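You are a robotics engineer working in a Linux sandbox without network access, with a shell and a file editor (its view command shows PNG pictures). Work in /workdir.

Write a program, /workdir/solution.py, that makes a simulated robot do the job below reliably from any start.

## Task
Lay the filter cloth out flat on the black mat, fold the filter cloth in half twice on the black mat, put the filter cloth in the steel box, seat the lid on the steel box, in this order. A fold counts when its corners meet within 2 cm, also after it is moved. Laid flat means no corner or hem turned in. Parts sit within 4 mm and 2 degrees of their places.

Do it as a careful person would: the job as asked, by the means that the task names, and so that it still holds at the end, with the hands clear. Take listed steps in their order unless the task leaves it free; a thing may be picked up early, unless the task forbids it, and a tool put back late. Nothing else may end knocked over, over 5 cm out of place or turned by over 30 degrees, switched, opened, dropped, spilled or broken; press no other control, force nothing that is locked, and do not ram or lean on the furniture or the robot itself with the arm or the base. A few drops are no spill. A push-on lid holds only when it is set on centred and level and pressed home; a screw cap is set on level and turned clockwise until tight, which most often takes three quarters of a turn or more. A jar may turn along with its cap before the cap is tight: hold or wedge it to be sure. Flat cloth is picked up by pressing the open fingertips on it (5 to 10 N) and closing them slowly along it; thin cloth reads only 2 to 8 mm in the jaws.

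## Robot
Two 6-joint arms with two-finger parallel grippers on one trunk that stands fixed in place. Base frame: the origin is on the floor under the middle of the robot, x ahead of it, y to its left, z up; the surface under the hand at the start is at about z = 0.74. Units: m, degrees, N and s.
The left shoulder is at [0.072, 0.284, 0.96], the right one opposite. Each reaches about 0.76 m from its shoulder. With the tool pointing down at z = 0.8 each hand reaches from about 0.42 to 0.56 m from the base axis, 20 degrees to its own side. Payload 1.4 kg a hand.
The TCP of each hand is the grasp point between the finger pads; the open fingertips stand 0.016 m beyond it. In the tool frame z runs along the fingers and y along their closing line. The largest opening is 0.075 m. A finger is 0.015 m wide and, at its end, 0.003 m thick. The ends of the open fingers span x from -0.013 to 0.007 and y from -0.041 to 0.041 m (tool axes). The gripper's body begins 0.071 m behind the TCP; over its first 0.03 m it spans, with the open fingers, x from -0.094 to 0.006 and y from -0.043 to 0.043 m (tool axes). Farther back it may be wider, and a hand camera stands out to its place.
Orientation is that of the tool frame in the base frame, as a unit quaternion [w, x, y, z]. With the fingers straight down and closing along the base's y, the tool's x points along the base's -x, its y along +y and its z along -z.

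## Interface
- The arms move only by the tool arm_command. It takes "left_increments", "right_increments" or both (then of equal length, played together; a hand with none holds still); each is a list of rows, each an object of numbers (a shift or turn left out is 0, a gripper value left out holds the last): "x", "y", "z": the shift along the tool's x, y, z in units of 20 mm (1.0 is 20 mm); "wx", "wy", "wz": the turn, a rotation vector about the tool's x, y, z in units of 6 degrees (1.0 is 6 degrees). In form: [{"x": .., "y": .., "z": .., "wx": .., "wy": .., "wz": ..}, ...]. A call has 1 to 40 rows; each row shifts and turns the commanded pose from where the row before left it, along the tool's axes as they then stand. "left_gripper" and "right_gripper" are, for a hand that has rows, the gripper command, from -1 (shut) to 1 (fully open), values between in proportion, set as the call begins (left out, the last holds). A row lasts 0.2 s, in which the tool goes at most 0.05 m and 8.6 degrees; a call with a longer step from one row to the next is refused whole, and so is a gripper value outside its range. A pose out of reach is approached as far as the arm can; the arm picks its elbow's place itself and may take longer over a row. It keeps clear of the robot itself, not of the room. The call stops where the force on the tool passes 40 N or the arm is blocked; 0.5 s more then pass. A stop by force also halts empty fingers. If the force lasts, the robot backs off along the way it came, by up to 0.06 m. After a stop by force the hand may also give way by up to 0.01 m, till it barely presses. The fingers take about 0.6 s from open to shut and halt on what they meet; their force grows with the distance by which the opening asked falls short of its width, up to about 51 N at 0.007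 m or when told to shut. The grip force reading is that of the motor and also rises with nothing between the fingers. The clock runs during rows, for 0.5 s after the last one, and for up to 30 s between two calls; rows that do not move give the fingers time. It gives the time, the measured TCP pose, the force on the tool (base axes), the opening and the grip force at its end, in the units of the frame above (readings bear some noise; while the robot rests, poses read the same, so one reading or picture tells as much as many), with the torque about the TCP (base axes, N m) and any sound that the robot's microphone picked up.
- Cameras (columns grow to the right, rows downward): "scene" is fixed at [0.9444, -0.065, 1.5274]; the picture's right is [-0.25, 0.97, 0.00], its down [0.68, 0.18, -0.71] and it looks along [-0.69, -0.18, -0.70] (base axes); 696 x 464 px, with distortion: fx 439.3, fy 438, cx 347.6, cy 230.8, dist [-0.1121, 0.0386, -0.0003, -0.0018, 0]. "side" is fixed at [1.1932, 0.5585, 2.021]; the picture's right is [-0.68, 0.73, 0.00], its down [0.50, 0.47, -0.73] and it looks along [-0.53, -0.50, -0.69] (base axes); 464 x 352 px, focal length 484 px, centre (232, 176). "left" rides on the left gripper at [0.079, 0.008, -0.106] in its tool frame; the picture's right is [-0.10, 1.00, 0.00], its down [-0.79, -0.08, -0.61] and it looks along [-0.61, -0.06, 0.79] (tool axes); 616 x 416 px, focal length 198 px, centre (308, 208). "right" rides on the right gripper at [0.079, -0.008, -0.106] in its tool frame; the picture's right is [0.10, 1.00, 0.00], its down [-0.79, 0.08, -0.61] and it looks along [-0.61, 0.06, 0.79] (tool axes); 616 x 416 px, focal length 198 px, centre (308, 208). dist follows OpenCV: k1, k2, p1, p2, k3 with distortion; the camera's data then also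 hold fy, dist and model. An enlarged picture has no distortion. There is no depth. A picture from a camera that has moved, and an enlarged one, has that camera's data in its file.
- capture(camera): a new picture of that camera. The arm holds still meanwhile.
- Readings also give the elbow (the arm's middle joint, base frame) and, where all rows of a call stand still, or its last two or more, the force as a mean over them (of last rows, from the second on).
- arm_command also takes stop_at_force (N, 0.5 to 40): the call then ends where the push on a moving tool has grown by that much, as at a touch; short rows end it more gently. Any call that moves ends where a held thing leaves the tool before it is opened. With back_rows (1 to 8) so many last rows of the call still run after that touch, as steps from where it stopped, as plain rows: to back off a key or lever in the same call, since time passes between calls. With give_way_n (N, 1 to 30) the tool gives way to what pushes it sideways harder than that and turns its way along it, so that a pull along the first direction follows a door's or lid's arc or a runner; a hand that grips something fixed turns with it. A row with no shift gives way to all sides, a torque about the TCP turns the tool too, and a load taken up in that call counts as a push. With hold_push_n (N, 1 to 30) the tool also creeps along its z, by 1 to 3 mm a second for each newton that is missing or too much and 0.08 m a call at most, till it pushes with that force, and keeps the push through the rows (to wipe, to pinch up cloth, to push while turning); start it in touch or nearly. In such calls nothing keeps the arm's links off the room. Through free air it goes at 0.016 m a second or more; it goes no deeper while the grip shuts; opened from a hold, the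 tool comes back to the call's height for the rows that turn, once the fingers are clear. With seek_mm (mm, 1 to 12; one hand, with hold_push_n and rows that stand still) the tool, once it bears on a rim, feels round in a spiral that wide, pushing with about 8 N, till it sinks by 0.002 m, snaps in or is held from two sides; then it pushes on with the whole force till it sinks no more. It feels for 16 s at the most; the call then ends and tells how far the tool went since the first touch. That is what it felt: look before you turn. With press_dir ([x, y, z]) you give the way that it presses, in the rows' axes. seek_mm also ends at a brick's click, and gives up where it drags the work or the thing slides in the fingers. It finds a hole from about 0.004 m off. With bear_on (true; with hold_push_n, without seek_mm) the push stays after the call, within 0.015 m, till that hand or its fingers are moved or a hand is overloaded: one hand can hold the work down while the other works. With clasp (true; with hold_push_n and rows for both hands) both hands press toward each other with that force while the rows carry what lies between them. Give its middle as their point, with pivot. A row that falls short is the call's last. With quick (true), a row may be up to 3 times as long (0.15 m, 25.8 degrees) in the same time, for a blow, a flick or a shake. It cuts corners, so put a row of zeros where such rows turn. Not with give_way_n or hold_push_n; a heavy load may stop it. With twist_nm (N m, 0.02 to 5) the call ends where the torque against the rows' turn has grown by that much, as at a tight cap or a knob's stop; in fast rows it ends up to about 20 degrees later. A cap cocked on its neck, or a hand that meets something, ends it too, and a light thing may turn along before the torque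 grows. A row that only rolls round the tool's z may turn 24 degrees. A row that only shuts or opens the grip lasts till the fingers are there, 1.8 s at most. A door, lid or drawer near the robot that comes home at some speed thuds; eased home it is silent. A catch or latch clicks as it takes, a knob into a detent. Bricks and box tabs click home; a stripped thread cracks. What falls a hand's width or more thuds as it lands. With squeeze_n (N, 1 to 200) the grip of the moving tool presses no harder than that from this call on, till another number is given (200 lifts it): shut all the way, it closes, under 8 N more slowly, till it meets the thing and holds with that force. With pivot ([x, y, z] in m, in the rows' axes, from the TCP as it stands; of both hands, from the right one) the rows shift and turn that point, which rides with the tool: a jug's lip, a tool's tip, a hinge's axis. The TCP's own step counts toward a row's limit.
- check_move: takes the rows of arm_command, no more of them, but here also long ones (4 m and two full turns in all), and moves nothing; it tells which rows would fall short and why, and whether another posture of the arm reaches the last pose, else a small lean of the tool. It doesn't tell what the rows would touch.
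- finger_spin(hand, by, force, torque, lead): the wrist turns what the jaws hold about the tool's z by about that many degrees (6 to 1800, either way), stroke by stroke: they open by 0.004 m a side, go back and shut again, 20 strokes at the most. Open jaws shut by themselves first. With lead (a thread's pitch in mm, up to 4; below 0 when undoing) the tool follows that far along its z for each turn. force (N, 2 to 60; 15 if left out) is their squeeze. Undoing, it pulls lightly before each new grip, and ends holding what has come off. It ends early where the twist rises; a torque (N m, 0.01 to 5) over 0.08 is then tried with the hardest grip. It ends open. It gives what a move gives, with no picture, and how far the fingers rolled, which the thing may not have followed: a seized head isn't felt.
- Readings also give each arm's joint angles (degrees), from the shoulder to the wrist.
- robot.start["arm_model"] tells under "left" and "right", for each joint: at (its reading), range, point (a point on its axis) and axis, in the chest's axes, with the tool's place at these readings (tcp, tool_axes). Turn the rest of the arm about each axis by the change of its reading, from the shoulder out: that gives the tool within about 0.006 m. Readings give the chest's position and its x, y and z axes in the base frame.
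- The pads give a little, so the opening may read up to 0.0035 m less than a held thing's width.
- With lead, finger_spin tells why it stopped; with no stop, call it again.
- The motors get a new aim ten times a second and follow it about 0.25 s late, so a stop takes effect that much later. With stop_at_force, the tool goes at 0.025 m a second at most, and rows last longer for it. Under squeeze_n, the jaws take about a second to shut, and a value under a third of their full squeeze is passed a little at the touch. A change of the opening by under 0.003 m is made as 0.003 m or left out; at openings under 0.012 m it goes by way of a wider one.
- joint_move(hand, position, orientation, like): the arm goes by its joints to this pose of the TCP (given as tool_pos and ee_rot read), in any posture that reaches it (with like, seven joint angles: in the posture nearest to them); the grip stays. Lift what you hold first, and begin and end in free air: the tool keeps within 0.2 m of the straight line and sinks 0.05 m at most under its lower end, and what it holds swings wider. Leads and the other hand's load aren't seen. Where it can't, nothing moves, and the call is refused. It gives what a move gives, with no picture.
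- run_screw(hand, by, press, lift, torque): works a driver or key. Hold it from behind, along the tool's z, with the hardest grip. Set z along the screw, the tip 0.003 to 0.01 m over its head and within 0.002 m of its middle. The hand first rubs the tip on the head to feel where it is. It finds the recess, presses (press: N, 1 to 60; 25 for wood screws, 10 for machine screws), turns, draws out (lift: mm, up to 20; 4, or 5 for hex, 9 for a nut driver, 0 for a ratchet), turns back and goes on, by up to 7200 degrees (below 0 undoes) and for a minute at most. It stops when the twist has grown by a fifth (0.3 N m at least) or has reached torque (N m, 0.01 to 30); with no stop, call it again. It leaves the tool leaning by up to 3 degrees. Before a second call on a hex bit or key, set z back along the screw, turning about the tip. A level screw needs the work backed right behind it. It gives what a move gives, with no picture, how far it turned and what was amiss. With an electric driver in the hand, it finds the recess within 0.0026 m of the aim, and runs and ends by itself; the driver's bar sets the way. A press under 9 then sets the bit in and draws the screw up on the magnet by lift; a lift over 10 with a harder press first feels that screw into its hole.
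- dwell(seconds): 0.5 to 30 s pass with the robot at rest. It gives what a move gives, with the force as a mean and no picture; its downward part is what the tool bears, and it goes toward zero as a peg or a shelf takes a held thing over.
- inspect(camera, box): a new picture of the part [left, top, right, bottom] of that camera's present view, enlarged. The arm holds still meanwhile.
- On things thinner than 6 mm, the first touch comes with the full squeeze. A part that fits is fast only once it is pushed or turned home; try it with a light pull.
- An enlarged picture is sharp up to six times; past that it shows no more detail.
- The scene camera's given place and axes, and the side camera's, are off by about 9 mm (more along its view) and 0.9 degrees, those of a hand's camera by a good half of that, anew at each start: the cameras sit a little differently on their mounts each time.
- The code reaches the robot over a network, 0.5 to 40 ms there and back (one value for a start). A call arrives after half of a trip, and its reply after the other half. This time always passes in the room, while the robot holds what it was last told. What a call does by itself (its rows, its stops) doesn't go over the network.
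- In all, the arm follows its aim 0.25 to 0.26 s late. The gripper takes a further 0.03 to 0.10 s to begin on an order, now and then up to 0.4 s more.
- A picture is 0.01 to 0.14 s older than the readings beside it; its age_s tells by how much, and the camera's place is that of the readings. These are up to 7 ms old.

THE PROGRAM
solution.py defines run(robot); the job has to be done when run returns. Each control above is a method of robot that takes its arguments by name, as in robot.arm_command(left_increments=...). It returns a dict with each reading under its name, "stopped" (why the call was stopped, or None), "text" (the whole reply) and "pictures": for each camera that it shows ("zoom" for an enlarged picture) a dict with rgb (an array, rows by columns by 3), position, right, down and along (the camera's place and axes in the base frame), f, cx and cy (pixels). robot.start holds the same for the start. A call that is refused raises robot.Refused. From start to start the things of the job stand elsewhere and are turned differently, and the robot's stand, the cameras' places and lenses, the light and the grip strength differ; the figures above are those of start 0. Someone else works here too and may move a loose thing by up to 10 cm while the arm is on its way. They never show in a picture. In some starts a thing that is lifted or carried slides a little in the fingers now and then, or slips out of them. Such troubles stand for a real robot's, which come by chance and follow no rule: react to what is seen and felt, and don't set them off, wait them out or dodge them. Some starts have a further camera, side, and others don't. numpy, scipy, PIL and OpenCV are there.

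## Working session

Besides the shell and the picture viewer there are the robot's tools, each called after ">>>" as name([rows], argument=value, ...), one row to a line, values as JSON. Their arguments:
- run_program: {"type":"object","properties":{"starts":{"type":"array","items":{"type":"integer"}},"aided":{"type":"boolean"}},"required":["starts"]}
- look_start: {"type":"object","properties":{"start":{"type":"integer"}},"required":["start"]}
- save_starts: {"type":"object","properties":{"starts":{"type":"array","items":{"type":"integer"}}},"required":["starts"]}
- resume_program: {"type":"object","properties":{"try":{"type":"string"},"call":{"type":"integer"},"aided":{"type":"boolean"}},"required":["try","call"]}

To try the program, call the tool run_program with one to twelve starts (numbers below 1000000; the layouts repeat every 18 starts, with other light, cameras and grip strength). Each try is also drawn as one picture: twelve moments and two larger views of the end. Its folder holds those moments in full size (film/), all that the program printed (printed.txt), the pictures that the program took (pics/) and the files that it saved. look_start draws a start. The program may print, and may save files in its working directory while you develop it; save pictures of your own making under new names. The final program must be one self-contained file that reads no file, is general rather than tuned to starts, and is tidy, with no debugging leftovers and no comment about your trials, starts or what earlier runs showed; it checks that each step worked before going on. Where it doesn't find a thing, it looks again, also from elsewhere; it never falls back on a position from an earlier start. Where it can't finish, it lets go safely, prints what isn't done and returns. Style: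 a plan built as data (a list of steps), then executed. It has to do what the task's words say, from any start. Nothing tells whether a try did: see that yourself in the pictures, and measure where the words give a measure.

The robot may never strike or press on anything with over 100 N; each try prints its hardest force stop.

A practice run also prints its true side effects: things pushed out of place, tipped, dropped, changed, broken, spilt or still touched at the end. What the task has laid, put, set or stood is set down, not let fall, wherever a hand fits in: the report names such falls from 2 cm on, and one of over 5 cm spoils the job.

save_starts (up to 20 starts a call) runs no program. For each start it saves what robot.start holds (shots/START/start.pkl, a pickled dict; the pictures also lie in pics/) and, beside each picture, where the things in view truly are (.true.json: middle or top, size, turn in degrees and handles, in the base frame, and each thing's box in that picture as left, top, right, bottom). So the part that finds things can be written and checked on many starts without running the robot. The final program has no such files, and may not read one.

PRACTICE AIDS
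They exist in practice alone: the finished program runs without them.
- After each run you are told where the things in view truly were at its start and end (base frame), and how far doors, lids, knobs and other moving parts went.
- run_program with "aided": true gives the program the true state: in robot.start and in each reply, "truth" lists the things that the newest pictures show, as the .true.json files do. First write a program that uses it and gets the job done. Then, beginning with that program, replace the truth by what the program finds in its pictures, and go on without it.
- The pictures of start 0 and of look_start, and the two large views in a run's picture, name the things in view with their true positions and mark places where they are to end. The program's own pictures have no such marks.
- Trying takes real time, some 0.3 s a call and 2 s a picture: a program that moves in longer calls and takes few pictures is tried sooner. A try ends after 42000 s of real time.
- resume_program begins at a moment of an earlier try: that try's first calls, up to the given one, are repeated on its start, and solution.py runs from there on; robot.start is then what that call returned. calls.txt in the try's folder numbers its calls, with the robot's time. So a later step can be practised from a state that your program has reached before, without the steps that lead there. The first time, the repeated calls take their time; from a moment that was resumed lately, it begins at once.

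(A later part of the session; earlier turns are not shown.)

```bash
cd /workdir; ls; wc -l src/*; ls runs | tail -30; nproc; df -h . | tail -1
```

```text
dev
pics
runs
shots
solution.py
src
start0
   146 src/a_geometry.py
   173 src/b_pictures.py
   167 src/c_survey.py
   374 src/d_motion.py
    53 src/e_setup.py
   161 src/f_cloth_vision.py
   167 src/f_steel_vision.py
   312 src/g_cloth_hands.py
   400 src/h_cloth_steps.py
    43 src/i_box.py
   199 src/j_lid.py
   100 src/y_job.py
    11 src/z_run.py
  2306 total
030_start5
030_start7
030_start8
030_start9
031_start10
032_start12
033_start19
033_start20
033_start22
033_start23
033_start25
033_start27
033_start28
033_start30
033_start31
033_start32
033_start33
033_start35
034_start37
034_start38
034_start40
034_start41
034_start43
034_start45
034_start46
034_start48
034_start49
034_start50
034_start51
034_start53
2
/dev/vda        252G  4.9G   77G   6% /
```

```bash
cd /workdir; cat src/h_cloth_steps.py
```

```text
# ---------------------------------------------------------------- spreading

LAYING = ((0.3, 0.295, 85, -35), (0.2, 0.19, 70, -5), (0.11, 0.09, 45, 20), (0.05, 0.035, 20, 40), (0, 0.014, 0, 50))
STRAIGHTENING = ((0.008, 0.035, 20), (0.045, 0.075, 40), (0.09, 0.085, 40), (0.045, 0.072, 40), (0.01, 0.036, 40),
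                 (0, 0.022, 40))


class Site:
    """Where the cloth is to lie: its middle, and the way that leads from its near hem to its far one."""

    def __init__(self, middle, ahead):
        self.middle, self.ahead, self.left = np.array(middle), direction(ahead), left_of(direction(ahead))

    def xy(self, ahead, left=0.0):
        return self.middle + ahead * self.ahead + left * self.left


def choose_site(rig):
    between = (rig.left.foot + rig.right.foot)[:2] / 2
    near, rightmost = (between[0] + 0.245, 0.012) if between[0] > -0.45 else (-0.205, 0.025)
    return Site((near + CLOTH_SIDE / 2, np.clip(between[1], rightmost, 0.03)), 0.0)


class Hold:
    """A corner in the jaws, and how the hand must turn to lay the cloth ahead of it on the site."""

    def __init__(self, scoop, toward, site):
        self.scoop, self.hand, self.hem = scoop, scoop.hand, scoop.hem(toward)
        self.yaw = heading(toward) - self.hem + wrap(heading(-side_of(self.hand) * site.left) - heading(toward))
        self.flips = direction(heading(scoop.bisector) + self.yaw) @ site.ahead < 0

    def joints(self, tip, share, steep, bend, guess):
        """For the cloth turned so far to the site, falling away ahead so steeply and bent so at the fingertips."""
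        over, bend = (np.pi - steep, -bend) if self.flips else (steep, bend)
        yaw = share * self.yaw
        return self.hand.reach(tip, self.scoop.carrying(self.hem, yaw, over, bend), guess,
                               np.r_[direction(self.hem + yaw), 0])

    def strain(self, site):
        """How far the wrist would fall short of keeping the hem untwisted."""
        lying = self.scoop.facing + self.yaw - self.flips * side_of(self.hand) * np.pi / 2
        hanging = lying + side_of(self.hand) * np.pi / 4
        rolls = [facing - self.hand.outward(site.xy(ahead, side_of(self.hand) * 0.14))
                 for facing, ahead in ((hanging, 0.2), (lying, -0.15))]
        return sum((max(abs(roll) - rad(112), 0) / rad(60)) ** 2 for roll in rolls)


def best_pair(job, corners, limit):
    """The cheapest scoops of two corners, by the left hand and the right, that keep the arms apart."""
    def cost(hold):
        return hold.scoop.cost + min(hold.strain(job.site), 2.5) + 2 * (nearly_open and not hold.flips)

    nearly_open = job.cloth.area > 0.7 * CLOTH_SIDE ** 2
    choices = [[(cost(Hold(s, other.xy - corner.xy, job.site)), s) for s in scoop_options(hand, corner)]
               for hand, corner, other in zip(job.rig.hands, corners, corners[::-1])]
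    pairs = sorted(((a + b, s, t) for a, s in choices[0] for b, t in choices[1]), key=lambda pair: pair[0])
    return next(((cost, [s, t]) for cost, s, t in pairs if cost < limit and gap_between(s.balls, t.balls) > 0.03),
                (np.inf, None))


def shunning(corner, shunned):
    return sum(cost for xy, cost in shunned if norm(corner.xy - xy) < 0.03)


def choose_hem(job):
    """Scoops for the two pointed places of the outline that most likely span a whole hem."""
    def corner_cost(corner):
        return min(corner.doubt, 12) / 4 + min(corner.blunt / 0.012, 1) + shunning(corner, job.shunned)

    outline = job.cloth
    pairs = [(corner_cost(a) + corner_cost(b) + abs(norm(a.xy - b.xy) - CLOTH_SIDE + 0.01) / 0.04
              + min(outline.bulge(a.xy, b.xy) / 0.03, 2), a, b)
             for a, b in permutations(outline.corners, 2)
             if norm(a.xy - b.xy) > 0.18 and unit(a.xy - b.xy) @ job.site.left > -0.35]
    best = (np.inf, None)
    for cost, *corners in sorted(pairs, key=lambda pair: pair[0]):
        extra, scoops = best_pair(job, corners, 2 * (best[0] - cost)) if cost < best[0] else (0, None)
        if scoops:
            best = (cost + extra / 2, scoops)
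    note('hem cost', float(best[0]))
    return best[1]


def choose_corner(rig, outline, shunned):
    """A scoop, by the left hand if it can, of the place of the outline that is most likely a corner."""
    options = [(min(corner.doubt, 30) / 3 + scoop.cost + 4 * (hand is rig.right) + 2 * shunning(corner, shunned), scoop)
               for corner in outline.corners for hand in rig.hands for scoop in scoop_options(hand, corner)[:1]]
    return [min(options, key=lambda option: option[0])[1]] if options else None


def trail_out(rig, site, hand):
    """Hang the cloth by one corner and trail it over the mat, which brings its other corners out."""
    side = side_of(hand)
    start, end = site.xy(0.14, 0.02 - 0.17 * side), site.xy(-0.11, 0.03 + 0.16 * side)
    facing = hand.outward(site.middle)
    rise = [upright(hand, at((hand.tip[:2] + start) / 2, 0.28)), upright(hand, at(start, 0.46), facing)]
    fall = [upright(hand, at(start + share * (end - start), height), facing)
            for share, height in ((0.14, 0.39), (0.8, 0.09), (1, 0.012))]
    if rig.line({hand: rise}, speed=0.25) and rig.line({hand: fall}, speed=0.18):
        let_go(rig, [hand], 0.03)


def hang_and_lay(rig, site, scoops):
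    """Lift the cloth by two places, draw it taut, and lay it out toward the robot; where tips may be tucked under."""
    left, right = rig.hands
    holds = [Hold(s, t.xy - s.xy, site) for s, t in (scoops, scoops[::-1])]
    middle, across = (left.tip + right.tip)[:2] / 2, (left.tip - right.tip)[:2]
    swing, span = wrap(heading(site.left) - heading(across)), norm(across)
    front = max(0.01 - CLOTH_SIDE / 2, 0.033 - MAT_HALF[0] - site.middle @ site.ahead)
    top = site.xy(front + 0.34)

    def lead(stops, **options):
        routes = {hand: [hand.q] for hand in rig.hands}
        for xy, width, height, share, steep, bend in stops:
            way = direction(heading(across) + share * swing)
            for hold in holds:
                tip = at(xy + side_of(hold.hand) * width / 2 * way, height)
                routes[hold.hand].append(hold.joints(tip, share, steep(hold), bend(hold), routes[hold.hand][-1]))
        if not rig.line({hand: route[1:] for hand, route in routes.items()}, **options):
            raise Failed('a corner was lost on the way')

    def rising(share):
        return (lambda hold: np.pi / 2 * (2 - share if hold.flips else share),
                lambda hold: (1 - share) * np.pi / 2 * (-1 if hold.flips else 1) - share * rad(45))

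    def fixed(steep, bend):
        return lambda hold: rad(steep), lambda hold: rad(bend)

    lead([(middle + share ** 2 * (top - middle), max(0.96 * span, share * 0.2), 0.02 + 0.32 * share ** 0.7, share,
           *rising(share ** 0.6)) for share in (0.1, 0.25, 0.5, 0.75, 1)], speed=0.22)
    for _ in range(8):
        span = norm(left.tip - right.tip)
        lead([(top, span + 0.03, 0.34, 1, *rising(1))], speed=0.05)
        if norm(left.tip - right.tip) < span + 0.018:
            break
    span = norm(left.tip - right.tip)
    note('taut', float(span), 'flips', [h.flips for h in holds], [round(np.degrees(h.yaw)) for h in holds])
    aside = np.array([max(-0.13 - site.xy(front)[0], 0.02), 0.035]) * (span > CLOTH_SIDE + 0.035)
    lead([(site.xy(front + ahead) + aside * (1 - ahead / 0.3), span + 0.008, height, 1, *fixed(steep, bend))
          for ahead, height, steep, bend in LAYING], speed=0.16)
    stage('laid', scoops)
    return [hold.hand.tip[:2] for hold in holds if hold.hand.width > DOUBLED and not hold.flips]


def flaw(outline, site):
    """How far the outline is from the whole square lying on the mat; under 1, no hem is turned in."""
    if outline.area < 0.8 * CLOTH_SIDE ** 2:
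        return np.inf
    quad = outline.quad(site.ahead)
    sides = [(a.xy, b.xy) for a, b in zip(quad, quad[1:] + quad[:1])]
    note('quad', 'sides', np.array([norm(a - b) for a, b in sides]), 'bulge', np.array([outline.bulge(a, b, 0.03) for a, b in sides]), 'blunt', np.array([c.blunt for c in quad]), 'angle', [round(np.degrees(c.angle)) for c in quad])
    return max([(1 - outline.area / CLOTH_SIDE ** 2) / 0.04]
               + [max(c.blunt / 0.036, (np.abs(c.xy) - MAT_HALF).max() / 0.015) for c in quad]
               + [max((CLOTH_SIDE - norm(a - b)) / 0.016, outline.bulge(a, b, 0.03) / 0.012) for a, b in sides])


def missing_tip(job, corner):
    """How much of the corner's tip enlarged pictures show to be missing."""
    rig, spot = job.rig, [at(corner.xy + 0.025 * corner.inward)]
    views = [rig.zoom(view, spot, 0.065) for view in job.views[:2]] + rig.fixed_views(spot, 0.065)
    return stage_tip(job, corner, views)


def turned_tips(job):
    """The corners of the open cloth whose tips stand up or are turned in, the near ones first."""
    if job.tips is None:
        allowed = 0.0055 + 0.0007 * job.tries[flatten_tips]
        job.tips = sorted((corner for corner in job.cloth.quad(job.site.ahead) if missing_tip(job, corner) > allowed),
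                          key=lambda corner: corner.xy @ job.site.ahead)
    return job.tips


def lies_open(job):
    return flaw(job.cloth, job.site) < min(0.8 + 0.05 * job.tries[spread_cloth], 1.3)


def lies_flat(job):
    return lies_open(job) and not turned_tips(job)


def lay_by(job, scoops):
    """Take the cloth by these two places and lay it out; whether it could be taken."""
    rig = job.rig
    if not take(rig, scoops, 0.035):
        return False
    job.tucked, job.limp_side = hang_and_lay(rig, job.site, scoops), 0
    job.shunned = [(hand.tip[:2], 1.0) for hand in rig.hands]
    let_go(rig, rig.hands)
    return True


def spread_cloth(job):
    """One round of spreading: lay the cloth out by a hem or, where none shows, trail it out by a corner."""
    rig, site, outline = job.rig, job.site, job.cloth
    if not len(outline.points):
        raise Failed('the cloth is not in view')
    heap = outline.area < 0.035 and np.ptp(outline.points, axis=0).max() < 0.27 or outline.middle[1] > 0.2
    stuck = job.lays >= 3 and outline.area < 0.9 * CLOTH_SIDE ** 2
    scoops = not heap and not stuck and choose_hem(job) or choose_corner(rig, outline, job.shunned)
    if not scoops or job.misses >= 3:
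        hand, job.shunned, job.lays, job.misses = pinch_anywhere(rig, outline), [], 0, 0
        return hand and trail_out(rig, site, hand)
    if len(scoops) == 2 and lay_by(job, scoops):
        job.lays, job.misses = job.lays + 1, 0
    elif len(scoops) == 1 and take(rig, scoops, 0.035):
        trail_out(rig, site, scoops[0].hand)
        job.shunned, job.lays, job.misses = [], 0, 0
    else:
        job.shunned, job.misses = job.shunned + [(scoop.xy, 3.0) for scoop in scoops], job.misses + 1


def straighten_tip(job, corner):
    """Scoop up a tip that is turned up and in, let the cloth's weight bend it back, and lay it down again."""
    rig, site = job.rig, job.site
    options = [scoop for hand in rig.hands for scoop in scoop_options(hand, corner, kind=TipScoop)]
    scoop = min(options, key=lambda scoop: scoop.cost, default=None)
    job.limp_side = np.sign((corner.xy - job.cloth.middle) @ site.left)
    if not scoop or not take(rig, [scoop], 0.025):
        job.tucked.append(corner.xy)
        raise Failed('the tip cannot be taken')
    if scoop.hand.width > DOUBLED:
        job.tucked.append(corner.xy)
    rig.line({scoop.hand: scoop.lifting(STRAIGHTENING)}, speed=0.12)
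    stage('mended', [scoop])
    let_go(rig, [scoop.hand])


def flatten_tips(job):
    """Straighten a near tip; one that is far or tucked under is got at by turning the cloth over."""
    for corner in turned_tips(job):
        near = (corner.xy - job.cloth.middle) @ job.site.ahead < 0
        if near and all(norm(corner.xy - xy) > 0.06 for xy in job.tucked):
            return straighten_tip(job, corner)
    scoops = best_pair(job, job.cloth.quad(job.site.ahead)[1:3], np.inf)[1] or choose_hem(job)
    if not scoops or not lay_by(job, scoops):
        raise Failed('the cloth cannot be turned over')


# ---------------------------------------------------------------- folding

End = namedtuple('End', 'xy inward')
STEEPER = (0.7, 1.0, 1.35)
HANG_HEIGHT = 0.178
TRAILING = ((0.235, 0.168, -5, 45), (0.195, 0.147, -5, 40), (0.14, 0.125, -5, 40), (0.08, 0.08, -5, 45),
            (0.025, 0.03, 0, 48), (0, 0.012, 0, 50))


def line_ends(job, along):
    """The two ends of the printed line that halves the cloth and runs about that way, the one behind first."""
    middle, _, angle = cv2.minAreaRect(np.float32(job.cloth.points))
    along = direction(heading(along) + wrap(rad(angle) - heading(along), np.pi / 2))
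    half = np.ptp(job.cloth.points @ along) / 2
    places = [printed_line(job.views, middle - half * way, way, (0.02, 0.06), LAYER, 0.025) for way in (along, -along)]
    if any(xy is None for xy in places):
        raise Failed('the line to fold on does not show')
    along = unit(places[1] - places[0])
    return [End(job.cloth.crossing(xy, along), way) for xy, way in zip(places, (along, -along))]


def line_pinch(hand, end, ahead, tilt, aside):
    """A pinch so far aside of this end of the line, the fingers pointing ahead by this tilt at least; or None."""
    for pinch in scoop_options(hand, End(end.xy + aside, end.inward), 1, (tilt,), (0,), LinePinch):
        if direction(pinch.facing) @ ahead > 0:
            pinch.aside = aside
            return pinch
    return None


def lead_line(rig, grips, way, stops, speed):
    """Lead the pinches through stops that give each its place, its height and how far it points against the way."""
    routes = {grip.hand: [grip.hand.q] for grip in grips}
    for stop in stops:
        for grip, (xy, height, trailing) in zip(grips, stop):
            axes = tipped(way, rad(trailing)) @ about_z(wrap(heading(way) - heading(grip.inward), np.pi)) @ grip.axes
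            routes[grip.hand].append(grip.hand.reach(at(xy, height), axes, routes[grip.hand][-1], np.r_[left_of(way), 0]))
    went = rig.line({hand: route[1:] for hand, route in routes.items()}, speed)
    if not went and len(stops) > 1 or min(hand.width for hand in routes) < HOLDING:
        raise Failed('the cloth was lost on the way')


def folding_place(job):
    """Where the middle of the cloth is to lie once folded: ahead between the arms, and clear of the box."""
    site, between = job.site, (job.rig.left.foot + job.rig.right.foot)[:2] / 2
    clear = np.clip(0.333 - (between - job.box.middle) @ site.left, 0, 0.05)
    return site.xy(-0.003, (between - site.middle) @ site.left + clear)


def fold_once(job):
    """Lift the cloth by its middle line, so that both halves hang from it, and lay them down on one side."""
    rig, ahead = job.rig, job.site.ahead
    near_end, far_end = line_ends(job, ahead)
    place = folding_place(job)
    plans = []
    for hand in rig.hands:
        way = side_of(hand) * job.site.left
        grips = [line_pinch(rig.other(hand), near_end, ahead, 6, -0.005 * way), line_pinch(hand, far_end, ahead, 36, 0.001 * way)]
        cost = norm(far_end.xy - hand.foot[:2]) + 2 * norm(place - hand.foot[:2]) + (side_of(hand) == job.limp_side)
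        plans += [(cost, way, grips)] if all(grips) else []
    if not plans:
        raise Failed('the line is out of reach')
    _, way, grips = min(plans, key=lambda plan: plan[0])
    far, job.hem_side = grips[1], -side_of(grips[1].hand)
    note('  limp', job.limp_side, 'hem', job.hem_side, 'plans', len(plans))
    if not take(rig, [far], 0.015):
        raise Failed('the line cannot be taken')
    lead_line(rig, [far], way, [[(far.pinch, 0.02, 40)]], 0.1)
    if not take(rig, grips[:1], 0.015):
        raise Failed('the line cannot be taken')
    start = np.array([grip.pinch for grip in grips])
    end = place + CLOTH_SIDE / 4 * way
    halves = np.outer([-0.5, 0.5], ahead)
    top = end - TRAILING[0][0] * way + norm(start[1] - start[0]) * halves
    lead_line(rig, grips, way, [zip(start + share * (top - start), [rise * HANG_HEIGHT] * 2, (-12, 42))
                                for share, rise in ((0.05, 0.4), (0.25, 0.8), (0.5, 1), (0.9, 1))], 0.16)
    lead_line(rig, grips, way, [zip(top + 0.02 * halves, [TRAILING[0][1]] * 2, TRAILING[0][2:])], 0.05)
    span = (far.hand.tip - grips[0].hand.tip)[:2] @ ahead + 0.004
    note('  span', np.array([norm(start[1] - start[0]), span]))
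    stage('hanging', grips, 0.17)
    lead_line(rig, grips, way, [zip(end - back * way + span * halves, [height] * 2, trailing)
                                for back, height, *trailing in TRAILING[1:]], 0.12)
    stage('laid', grips, 0.17)
    let_go(rig, rig.hands)


FOLD_ARC = ((0.03, 0.09), (0.11, 0.22), (0.3, 0.35), (0.5, 0.39), (0.68, 0.33), (0.83, 0.2), (0.95, 0.06), (1, 0))


def fold_route(scoop, other, goal, arc=FOLD_ARC):
    """Joint angles that carry a scooped corner over onto the goal, and how badly the arm manages that."""
    hand, hem = scoop.hand, scoop.hem(other.xy - scoop.xy)
    along = direction(hem)
    held = scoop.pinch - scoop.xy - 0.004 * scoop.inward
    start, end = scoop.xy + held, goal - held + 2 * (held @ along) * along
    route, strain = [scoop.q], 0.0
    for share, rise in arc:
        tip = at(start + share * (end - start), 0.015 + rise * norm(end - start))
        over = np.pi - 2 * np.arctan2(rise, share)
        relief = turn([0, scoop.tilt * (0.35 * np.sin(over) + 0.3 * over / np.pi), 0])
        axes = scoop.carrying(hem, 0, over, np.pi / 2 - over * 135 / 180) @ relief
        route.append(hand.reach(tip, axes, route[-1], np.r_[along, 0]))
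        place, actual = hand.pose(route[-1])
        strain = max(strain, norm(place - tip) / 0.002 + norm((axes.T - actual.T) @ np.r_[along, 0]) / 0.3)
    return route[1:], strain + norm(turn_vector(axes.T @ actual)) / rad(30)


def plan_fold(rig, corners, goals):
    """The cost and the scoops, by the left hand and the right, that best carry the corners onto the goals."""
    choices = []
    for hand, corner, other, goal in zip(rig.hands, corners, corners[::-1], goals):
        choices.append([])
        for scoop in scoop_options(hand, corner, 2, (0, 24), (0,)):
            route, strain = fold_route(scoop, other, goal, FOLD_ARC[1::2])
            stops = np.array([scoop.pose(HOVER), scoop.q] + route)
            between = interp1d(range(len(stops)), stops, axis=0)(np.linspace(0, len(stops) - 1, 2 * len(stops) - 1))
            choices[-1].append((scoop.cost + strain, scoop, [hand.balls(q) for q in between]))
    plans = [(a + b + max(0.03 - min(map(gap_between, left_balls, right_balls)), 0) / 0.005, [s, t])
             for a, s, left_balls in choices[0] for b, t, right_balls in choices[1]]
    return min(plans, key=lambda plan: plan[0], default=(np.inf, None))


def fold_again(job):
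    """Scoop up the two far corners and carry them over onto the near ones."""
    rig = job.rig
    near_left, far_left, far_right, near_right = job.cloth.quad(job.site.ahead)
    goals = [corner.xy + 0.002 * corner.inward for corner in (near_left, near_right)]
    cost, scoops = plan_fold(rig, (far_left, far_right), goals)
    note('fold plan', float(cost), *goals)
    for scoop in scoops or []:
        scoop.step *= STEEPER[job.tries[fold_again] % 3]
    if not scoops or not take(rig, scoops, 0.02):
        raise Failed('the corners cannot be taken')
    routes = {s.hand: fold_route(s, t, goal)[0] for s, t, goal in zip(scoops, scoops[::-1], goals)}
    lifted = rig.line({hand: route[:2] for hand, route in routes.items()}, speed=0.12)
    if not lifted or left_behind(rig, scoops[job.hem_side < 0]):
        lay_back(rig, scoops)
        raise Failed('a layer was left behind')
    if not rig.line({hand: route[2:] for hand, route in routes.items()}, speed=0.12):
        raise Failed('a corner was lost on the way')
    rig.settle(rig.hands)
    stage_fold('end', scoops)
    let_go(rig, rig.hands)


def has_shape(outline, short, long):
    """Whether the outline fills a rectangle with these sides; a flap that is off makes it wider or leaves it gaps."""
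    if not len(outline.points):
        return False
    sides = sorted(cv2.minAreaRect(np.float32(outline.points))[1])
    note('shape', np.array(sides), 'fill', outline.area / (short * long))
    return sides[0] < short + VARIANT['wide'] and sides[1] < long + VARIANT['long'] and outline.area > VARIANT['fill'] * short * long


def folded_once(job):
    return has_shape(job.cloth, CLOTH_SIDE / 2, CLOTH_SIDE)


def folded_twice(job):
    return has_shape(job.cloth, CLOTH_SIDE / 2, CLOTH_SIDE / 2)
```

```bash
cd /workdir; cat src/g_cloth_hands.py
```

```text
# ---------------------------------------------------------------- handling the cloth

CLOTH_SIDE = 0.318
LAYER = 0.002
SCOOP_OPENINGS = {1: 0.034, 2: 0.04, 4: 0.05}
SCOOP_STEPS = {1: 0.0013, 2: 0.0024, 4: 0.005}
SCOOP_LEADS = {1: 0.0, 2: 0.008, 4: 0.012}
SCOOP_MARGIN = 0.006
SCOOP_DEPTH = 0.02
JAW_SPEED = 0.026
PRESS_FORCE = 2.0
HOVER = 0.09
HOLDING = 0.0011
DOUBLED = 0.00205
ELBOW_SPARE = rad(37)


def side_of(hand):
    return 1 if hand.name == 'left' else -1


def upright(hand, tip, facing=None, tilt=0.0):
    """Joint angles for this place with the fingers pointing down as nearly as they can, facing so or as now."""
    way = hand.outward(tip)
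    roll = np.clip(hand.q[5] if facing is None else facing - way, JOINT_LOW[5], JOINT_HIGH[5])
    guess = np.r_[hand.joints(tip, grip_axes(way, tilt))[:5], roll]
    return hand.reach(tip, grip_axes(way + roll, tilt, way), guess, np.r_[left_of(direction(way)), 0])


def watch_pose(hand, xy):
    """A pose high by the shoulder from which the hand's camera sees this place clear of the fingers."""
    way, far = hand.outward(xy), norm(xy - hand.foot[:2])
    tilt = np.clip(np.arctan2(far - 0.13, 0.45) - rad(8), rad(12), rad(45))
    return upright(hand, at(hand.foot[:2] + 0.24 * direction(way), 0.33), way, tilt)


def park_pose(hand):
    """A pose off to the arm's own side, out of the other's way and of the cameras' view."""
    way = hand.outward((0, 0)) / 4 + side_of(hand) * rad(55)
    return upright(hand, at(hand.foot[:2] + 0.27 * direction(way), 0.3), way, rad(20))


def tipped(toward, angle):
    """The turn that tips this level direction downward."""
    return turn(np.r_[left_of(toward), 0] * angle)


class Scoop:
    """A grasp in which one finger holds the cloth down and the other sweeps a corner over the mat up against it."""

    press, aims, narrowest, slide, across = 3.0, 2, 0.014, 0.85, 0.0

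    def __init__(self, hand, xy, bisector, layers, swing, side, least_tilt):
        self.hand, self.bisector, self.layers, self.least_tilt = hand, bisector, layers, least_tilt
        self.opening, self.step, self.lead = SCOOP_OPENINGS[layers], SCOOP_STEPS[layers], SCOOP_LEADS[layers]
        self.swing = swing
        self.inward = direction(heading(bisector) + self.across + swing)
        self.facing = hand.outward(xy) + wrap(heading(self.inward) + side * np.pi / 2 - hand.outward(xy))
        self.aim_at(xy)

    def aim_at(self, xy):
        """Take this as the place to be grasped, and tilt the fingers until the arm has room to spare there."""
        hand, self.xy = self.hand, xy
        for self.tilt in np.arange(self.least_tilt, rad(49), rad(2)):
            self.place()
            self.axes = grip_axes(self.facing, self.tilt)
            self.q = hand.joints(at(self.middle), self.leaning(0))
            lifted = hand.joints(at(self.pinch, 0.015), self.leaning(1))
            self.possible = hand.can_take(self.q) and joint_room(lifted) > rad(2)
            if self.possible and min(self.q[2], lifted[2]) > ELBOW_SPARE:
                break
        fingers = hand.fingers(self.q, self.opening)
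        self.possible = self.possible and all(thing.gaps(fingers).min() > 0.004 for thing in hand.obstacles.values())
        self.balls = hand.balls(self.q)
        self.cost = (self.tilt / rad(30)) ** 2 + (self.swing / rad(25)) ** 2

    def place(self):
        """Set where the open fingers come down, and where they meet."""
        heel = min(self.tilt / rad(12), 1) * 0.005 * direction(self.facing)
        self.middle = (self.xy + heel + self.inward * (self.opening / 2 - SCOOP_MARGIN)
                       + self.opening / 2 * (self.bisector - self.inward * (self.inward @ self.bisector)))
        self.pinch = self.middle + self.opening / 2 * self.inward

    def leaning(self, shut):
        """Axes that keep the outer finger on the mat and the inner one on the cloth when the jaws are so far shut."""
        return tipped(self.inward, -self.step / max((1 - shut) * self.opening, self.narrowest)) @ self.axes

    def pose(self, height, xy=None, shut=0.0):
        drop = self.step * min((1 - shut) * self.opening / self.narrowest, 1)
        tip = at(self.middle if xy is None else xy, height + 0.005 * np.sin(self.tilt) + drop / 2)
        return self.hand.reach(tip, self.leaning(shut), self.q, self.axes[:, 1])

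    def sighted(self, view, within):
        """Where a view from close by shows the place to be taken; None if it is not there."""
        outline = cloth_outline([view])
        if not len(outline.points):
            return None
        corners = [corner.handle for corner in outline.corners if corner.inward @ self.bisector > 0.3]
        places = sorted(corners, key=lambda xy: norm(xy - self.xy)) + [outline.points[outline.nearest(self.xy)]]
        return next((xy for xy in places if norm(xy - self.xy) < within), None)

    def aimed(self, view, within):
        xy = self.sighted(view, within)
        if xy is not None:
            self.aim_at(xy)
        return xy is not None

    def miss(self):
        return self.hand.tip[:2] - self.middle

    def amiss(self, rig):
        return not -0.007 < self.miss() @ self.inward < 0.004 or norm(self.miss()) > 0.008

    def sweeping(self, shares):
        """Joint aims with which the sticking joints slide the fingers to their meeting place, as the jaws shut so far."""
        hand, start = self.hand, self.hand.tip[:2]
        path = np.array([self.pose(-0.003, start + shut * (self.pinch - start), shut) for shut in shares])
        moves, usual = path[-1] - path[0], stiction(hand.q)
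        ways = np.where(np.abs(moves) > rad(0.5), np.sign(moves), np.sign(hand.aim - hand.q))
        pull = hand.bearing(np.r_[self.inward, 0])
        pull = pull * self.lead / norm(hand.pose(hand.q + pull)[0] - hand.tip)
        hand.goal, hand.load = path[-1], hand.load + pull
        return list(path + hand.load + ways * usual * np.where(ways * hand.load < 0, self.slide, 1))

    def lifting(self, stops):
        """Joint angles for stops that are so far inward of the pinch, so high, and point so far toward the cloth."""
        route = [self.hand.q]
        for inward, height, lean in stops:
            route.append(self.hand.reach(at(self.pinch + inward * self.bisector, height),
                                         tipped(self.bisector, -rad(lean)) @ self.axes, route[-1], self.axes[:, 0]))
        return route[1:]

    def hem(self, toward):
        """The heading of the corner's hem that runs more nearly that way."""
        angle = wrap(heading(toward) - heading(self.bisector))
        return heading(toward) - angle + np.copysign(np.pi / 4, angle)

    def carrying(self, hem, yaw, over, bend):
        """Axes that keep a line of this heading level, the cloth yawed, turned over about it and bent at the tips."""
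        body = left_of(direction(hem)) * np.sign(left_of(direction(hem)) @ self.bisector)
        return about_z(yaw) @ tipped(body, over) @ tipped(self.inward, bend - np.pi / 2) @ self.axes


class TipScoop(Scoop):
    """A scoop of a square corner whose tip is turned in."""

    def sighted(self, view, within):
        outline = cloth_outline([view])
        corner = outline.square_corner(outline.nearest(self.xy)) if len(outline.points) > 200 else None
        if corner and corner.doubt < 20 and norm(corner.handle - self.xy) < within:
            return corner.handle
        return super().sighted(view, within)


class EdgeScoop(Scoop):
    """A scoop of a place on the cloth's edge, the bisector standing square to it."""

    def sighted(self, view, within):
        outline = cloth_outline([view])
        xy = outline.crossing(self.xy, self.bisector) if len(outline.points) else None
        return xy if xy is not None and norm(xy - self.xy) < within else None


class Pinch(Scoop):
    """A grasp in which both fingers press on the cloth, either side of the bisector, and gather it up."""

    press, aims, across, inset = 7.0, 1, np.pi / 2, 0.05

    def place(self):
        self.middle = self.pinch = self.xy + self.inset * self.bisector
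        self.step = 0.0


class LinePinch(Pinch, EdgeScoop):
    """A pinch at the end of a printed line, or a little aside of it."""

    aims, inset, aside = 4, 0.018, np.zeros(2)

    def amiss(self, rig):
        """Whether the fingertips, where they have come down, are off the edge or off the line between them."""
        across, tip = left_of(self.bisector), self.hand.tip
        line = printed_line([rig.glance(self.hand)], tip[:2] - self.aside / 2, self.bisector, (0.0, 0.02), tip[2] - MAT_Z, 0.009)
        note('   line', self.hand.name[0], None if line is None else np.array([(line + self.aside - self.xy) @ across, (tip[:2] - line - self.aside) @ across]))
        if line is not None:
            self.xy = self.xy + ((line + self.aside - self.xy) @ across) * across
            self.place()
        return not -0.007 < self.miss() @ self.bisector < 0.004 or abs(self.miss() @ across) > 0.0015


def scoop_options(hand, corner, layers=1, tilts=(0,), swings=(0, 15, -15, 30, -30), kind=Scoop):
    """The scoops of this corner that the hand can make, the easiest first."""
    options = [kind(hand, corner.xy, corner.inward, layers, rad(swing), side, rad(tilt))
               for swing in swings for side in (1, -1) for tilt in tilts]
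    return sorted((scoop for scoop in options if scoop.possible), key=lambda scoop: scoop.cost)


def touch_down(rig, scoops):
    """Set the open fingertips on their places, again where they miss."""
    rig.line({s.hand: [s.pose(0.024)] for s in scoops}, rows=3)
    astray, leads = scoops, dict.fromkeys(scoops, 0.0)
    for left in reversed(range(scoops[0].aims)):
        rig.line({s.hand: [s.pose(0.009, s.middle + leads[s])] for s in astray}, rows=2)
        rig.line({s.hand: [s.pose(-0.003, s.middle + leads[s])] for s in astray}, speed=0.02,
                 loads={s.hand: s.hand.bearing(-s.press * UP) for s in astray})
        note(' miss', *[np.array([s.miss() @ s.bisector, s.miss() @ left_of(s.bisector)]) for s in astray])
        astray = [s for s in astray if s.amiss(rig)]
        if not left or not astray:
            break
        leads = {s: leads[s] - 0.7 * s.miss() for s in astray}
        rig.line({s.hand: [s.pose(0.02, s.middle + leads[s])] for s in astray}, rows=2)


def sweep(rig, scoops):
    """Shut the jaws slowly while each hand follows the place where its fingers are to meet."""
    closed = JAW_SPEED * ROW_TIME * np.arange(max(s.opening for s in scoops) / JAW_SPEED / ROW_TIME + 2)
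    aims = {s.hand: s.sweeping(np.minimum(closed / s.opening, 1)) for s in scoops}
    rig.command({hand: list(np.linspace(hand.aim, path[0], 3)[1:]) for hand, path in aims.items()})
    stage_scoop('ready', scoops)
    rig.command({hand: path[1:] for hand, path in aims.items()}, **rig.set_jaws(dict.fromkeys(aims, 0.0)), squeeze_n=30)
    if max(hand.width for hand in aims) > 0.006:
        rig.rest(0.5)
    note('  swept', *[f'w{s.hand.width * 1e4:.0f} lag {(s.pinch - s.hand.tip[:2]) @ s.inward * 1e3:.0f} z{(s.hand.tip[2] - MAT_Z) * 1e3:.1f}' for s in scoops])
    stage_scoop('shut', scoops)
    for scoop in scoops:
        scoop.pinch = scoop.hand.tip[:2]
    rig.line({s.hand: [s.pose(0.016, s.pinch, 1)] for s in scoops}, speed=0.1)


def take(rig, scoops, within=0.025):
    """Look closely, set the open fingers down and sweep the cloth up; whether all hands hold it."""
    idle = {hand: park_pose(hand) for hand in rig.hands if all(s.hand is not hand for s in scoops) and hand.opening}
    for tried, steeper in enumerate((1.0, 1.4, 0.5)):
        if not rig.travel({s.hand: s.pose(HOVER) for s in scoops} | idle, openings={s.hand: s.opening for s in scoops}):
            return False
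        idle = {}
        for scoop in scoops:
            scoop.step *= steeper
            stage_variant(scoop, tried)
            if not scoop.aimed(rig.look(scoop.hand.name), within + 0.01 * tried):
                note('aim failed')
                return False
        touch_down(rig, scoops)
        note(*[f'press {s.hand.name[0]} {(s.xy * 1e3).round()} in {np.degrees(heading(s.inward)):.0f} face {np.degrees(s.facing):.0f} tilt {np.degrees(s.tilt):.0f} z{(s.hand.tip[2] - MAT_Z) * 1e3:.0f} off {s.miss() @ s.bisector * 1e3:.0f},{s.miss() @ left_of(s.bisector) * 1e3:.0f} F{s.hand.force[2]:.0f} step {s.step * 1e3:.1f} |' for s in scoops])
        stage_scoop('down', scoops)
        sweep(rig, scoops)
        stage_scoop('held', scoops)
        scoops = [s for s in scoops if s.hand.width < HOLDING]
        if not scoops:
            return True
        rig.line({s.hand: [s.pose(0.008, s.xy + SCOOP_DEPTH * s.bisector, 1)] for s in scoops}, speed=0.05)
        let_go(rig, [scoop.hand for scoop in scoops])
    return False


def left_behind(rig, scoop):
    """Whether a layer still lies on the mat where the corner was, now that the hand has lifted it off."""
    view = rig.glance(scoop.hand)
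    along, aside = (part.reshape(-1, 1) for part in np.meshgrid(np.arange(0.008, 0.036, 0.002), np.linspace(-0.8, 0.8, 9)))
    spots = scoop.xy + along * (scoop.bisector + aside * left_of(scoop.bisector))
    pixels = view.project(np.c_[spots, np.full(len(spots), MAT_Z)])
    seen = view.inside(pixels) & (view.sample(np.float32(view.clear_of_gripper()), pixels) > 0.5)
    share = view.sample(np.float32(cloth_pixels(view)), pixels) @ seen / max(seen.sum(), 20)
    stage_left(scoop, share, seen.mean())
    return share > 0.04


def lay_back(rig, scoops):
    """Put scooped corners back where they lay."""
    rig.line({s.hand: [s.pose(0.035, s.pinch, 1), s.pose(0.01, s.xy + SCOOP_DEPTH * s.bisector, 1)] for s in scoops}, speed=0.1)
    let_go(rig, [scoop.hand for scoop in scoops])


def let_go(rig, hands, opening=0.018):
    """Open the fingers a little and draw them back off the cloth."""
    rig.grip(dict.fromkeys(hands, opening), rows=2)
    routes = {}
    for hand in hands:
        tip, axes = hand.pose()
        routes[hand] = [hand.reach(tip - back * axes[:, 2] + up * UP, axes, hand.q)
                        for back, up in ((0.024, 0.006), (0.04, 0.03))]
    rig.line(routes, speed=0.12)


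def pinch_anywhere(rig, outline):
    """Pinch the cloth up where it is deepest and a hand gets at it; that hand, or None."""
    depth = cv2.distanceTransform(np.uint8(outline.mask), cv2.DIST_L2, 3)[::12, ::12]
    cells = np.argwhere(depth > 8)
    for xy in TABLE_GRID.place(12 * cells[np.argsort(-depth[tuple(cells.T)])])[:80]:
        hand = min(rig.hands, key=lambda hand: norm(xy - hand.foot[:2]))
        low, high = (upright(hand, at(xy, height), hand.outward(xy)) for height in (0.002, 0.12))
        clear = all(thing.gaps(hand.fingers(low, 0.04)).min() > 0.006 for thing in rig.obstacles.values())
        if clear and not rig.obstacles['lid'].outside(xy) < 0 and norm(hand.pose(low)[0] - at(xy)) < 0.006:
            rig.travel({hand: high, rig.other(hand): park_pose(rig.other(hand))}, openings={hand: 0.04})
            rig.line({hand: [upright(hand, at(xy, 0.03))]}, speed=0.12)
            rig.line({hand: [low]}, speed=0.03, loads={hand: hand.bearing(-PRESS_FORCE * UP, low)})
            rig.grip({hand: 0.0}, rows=9, squeeze_n=30)
            rig.line({hand: [high]}, speed=0.12)
            return hand if hand.width > HOLDING else None
    return None


def put_down(rig):
    """Lower whatever the hands still hold to just over the mat, and let it go."""
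    for hand in rig.hands:
        if hand.opening == 0 and hand.width > HOLDING and hand.tip[2] > MAT_Z + 0.04:
            side = side_of(hand)
            place = np.clip(hand.tip[:2] * [1, side], [-0.12, 0.08], [0.05, 0.14]) * [1, side]
            rig.line({hand: [upright(hand, at(place, 0.015))]}, speed=0.15)
        if hand.opening == 0:
            let_go(rig, [hand], 0.03)
```

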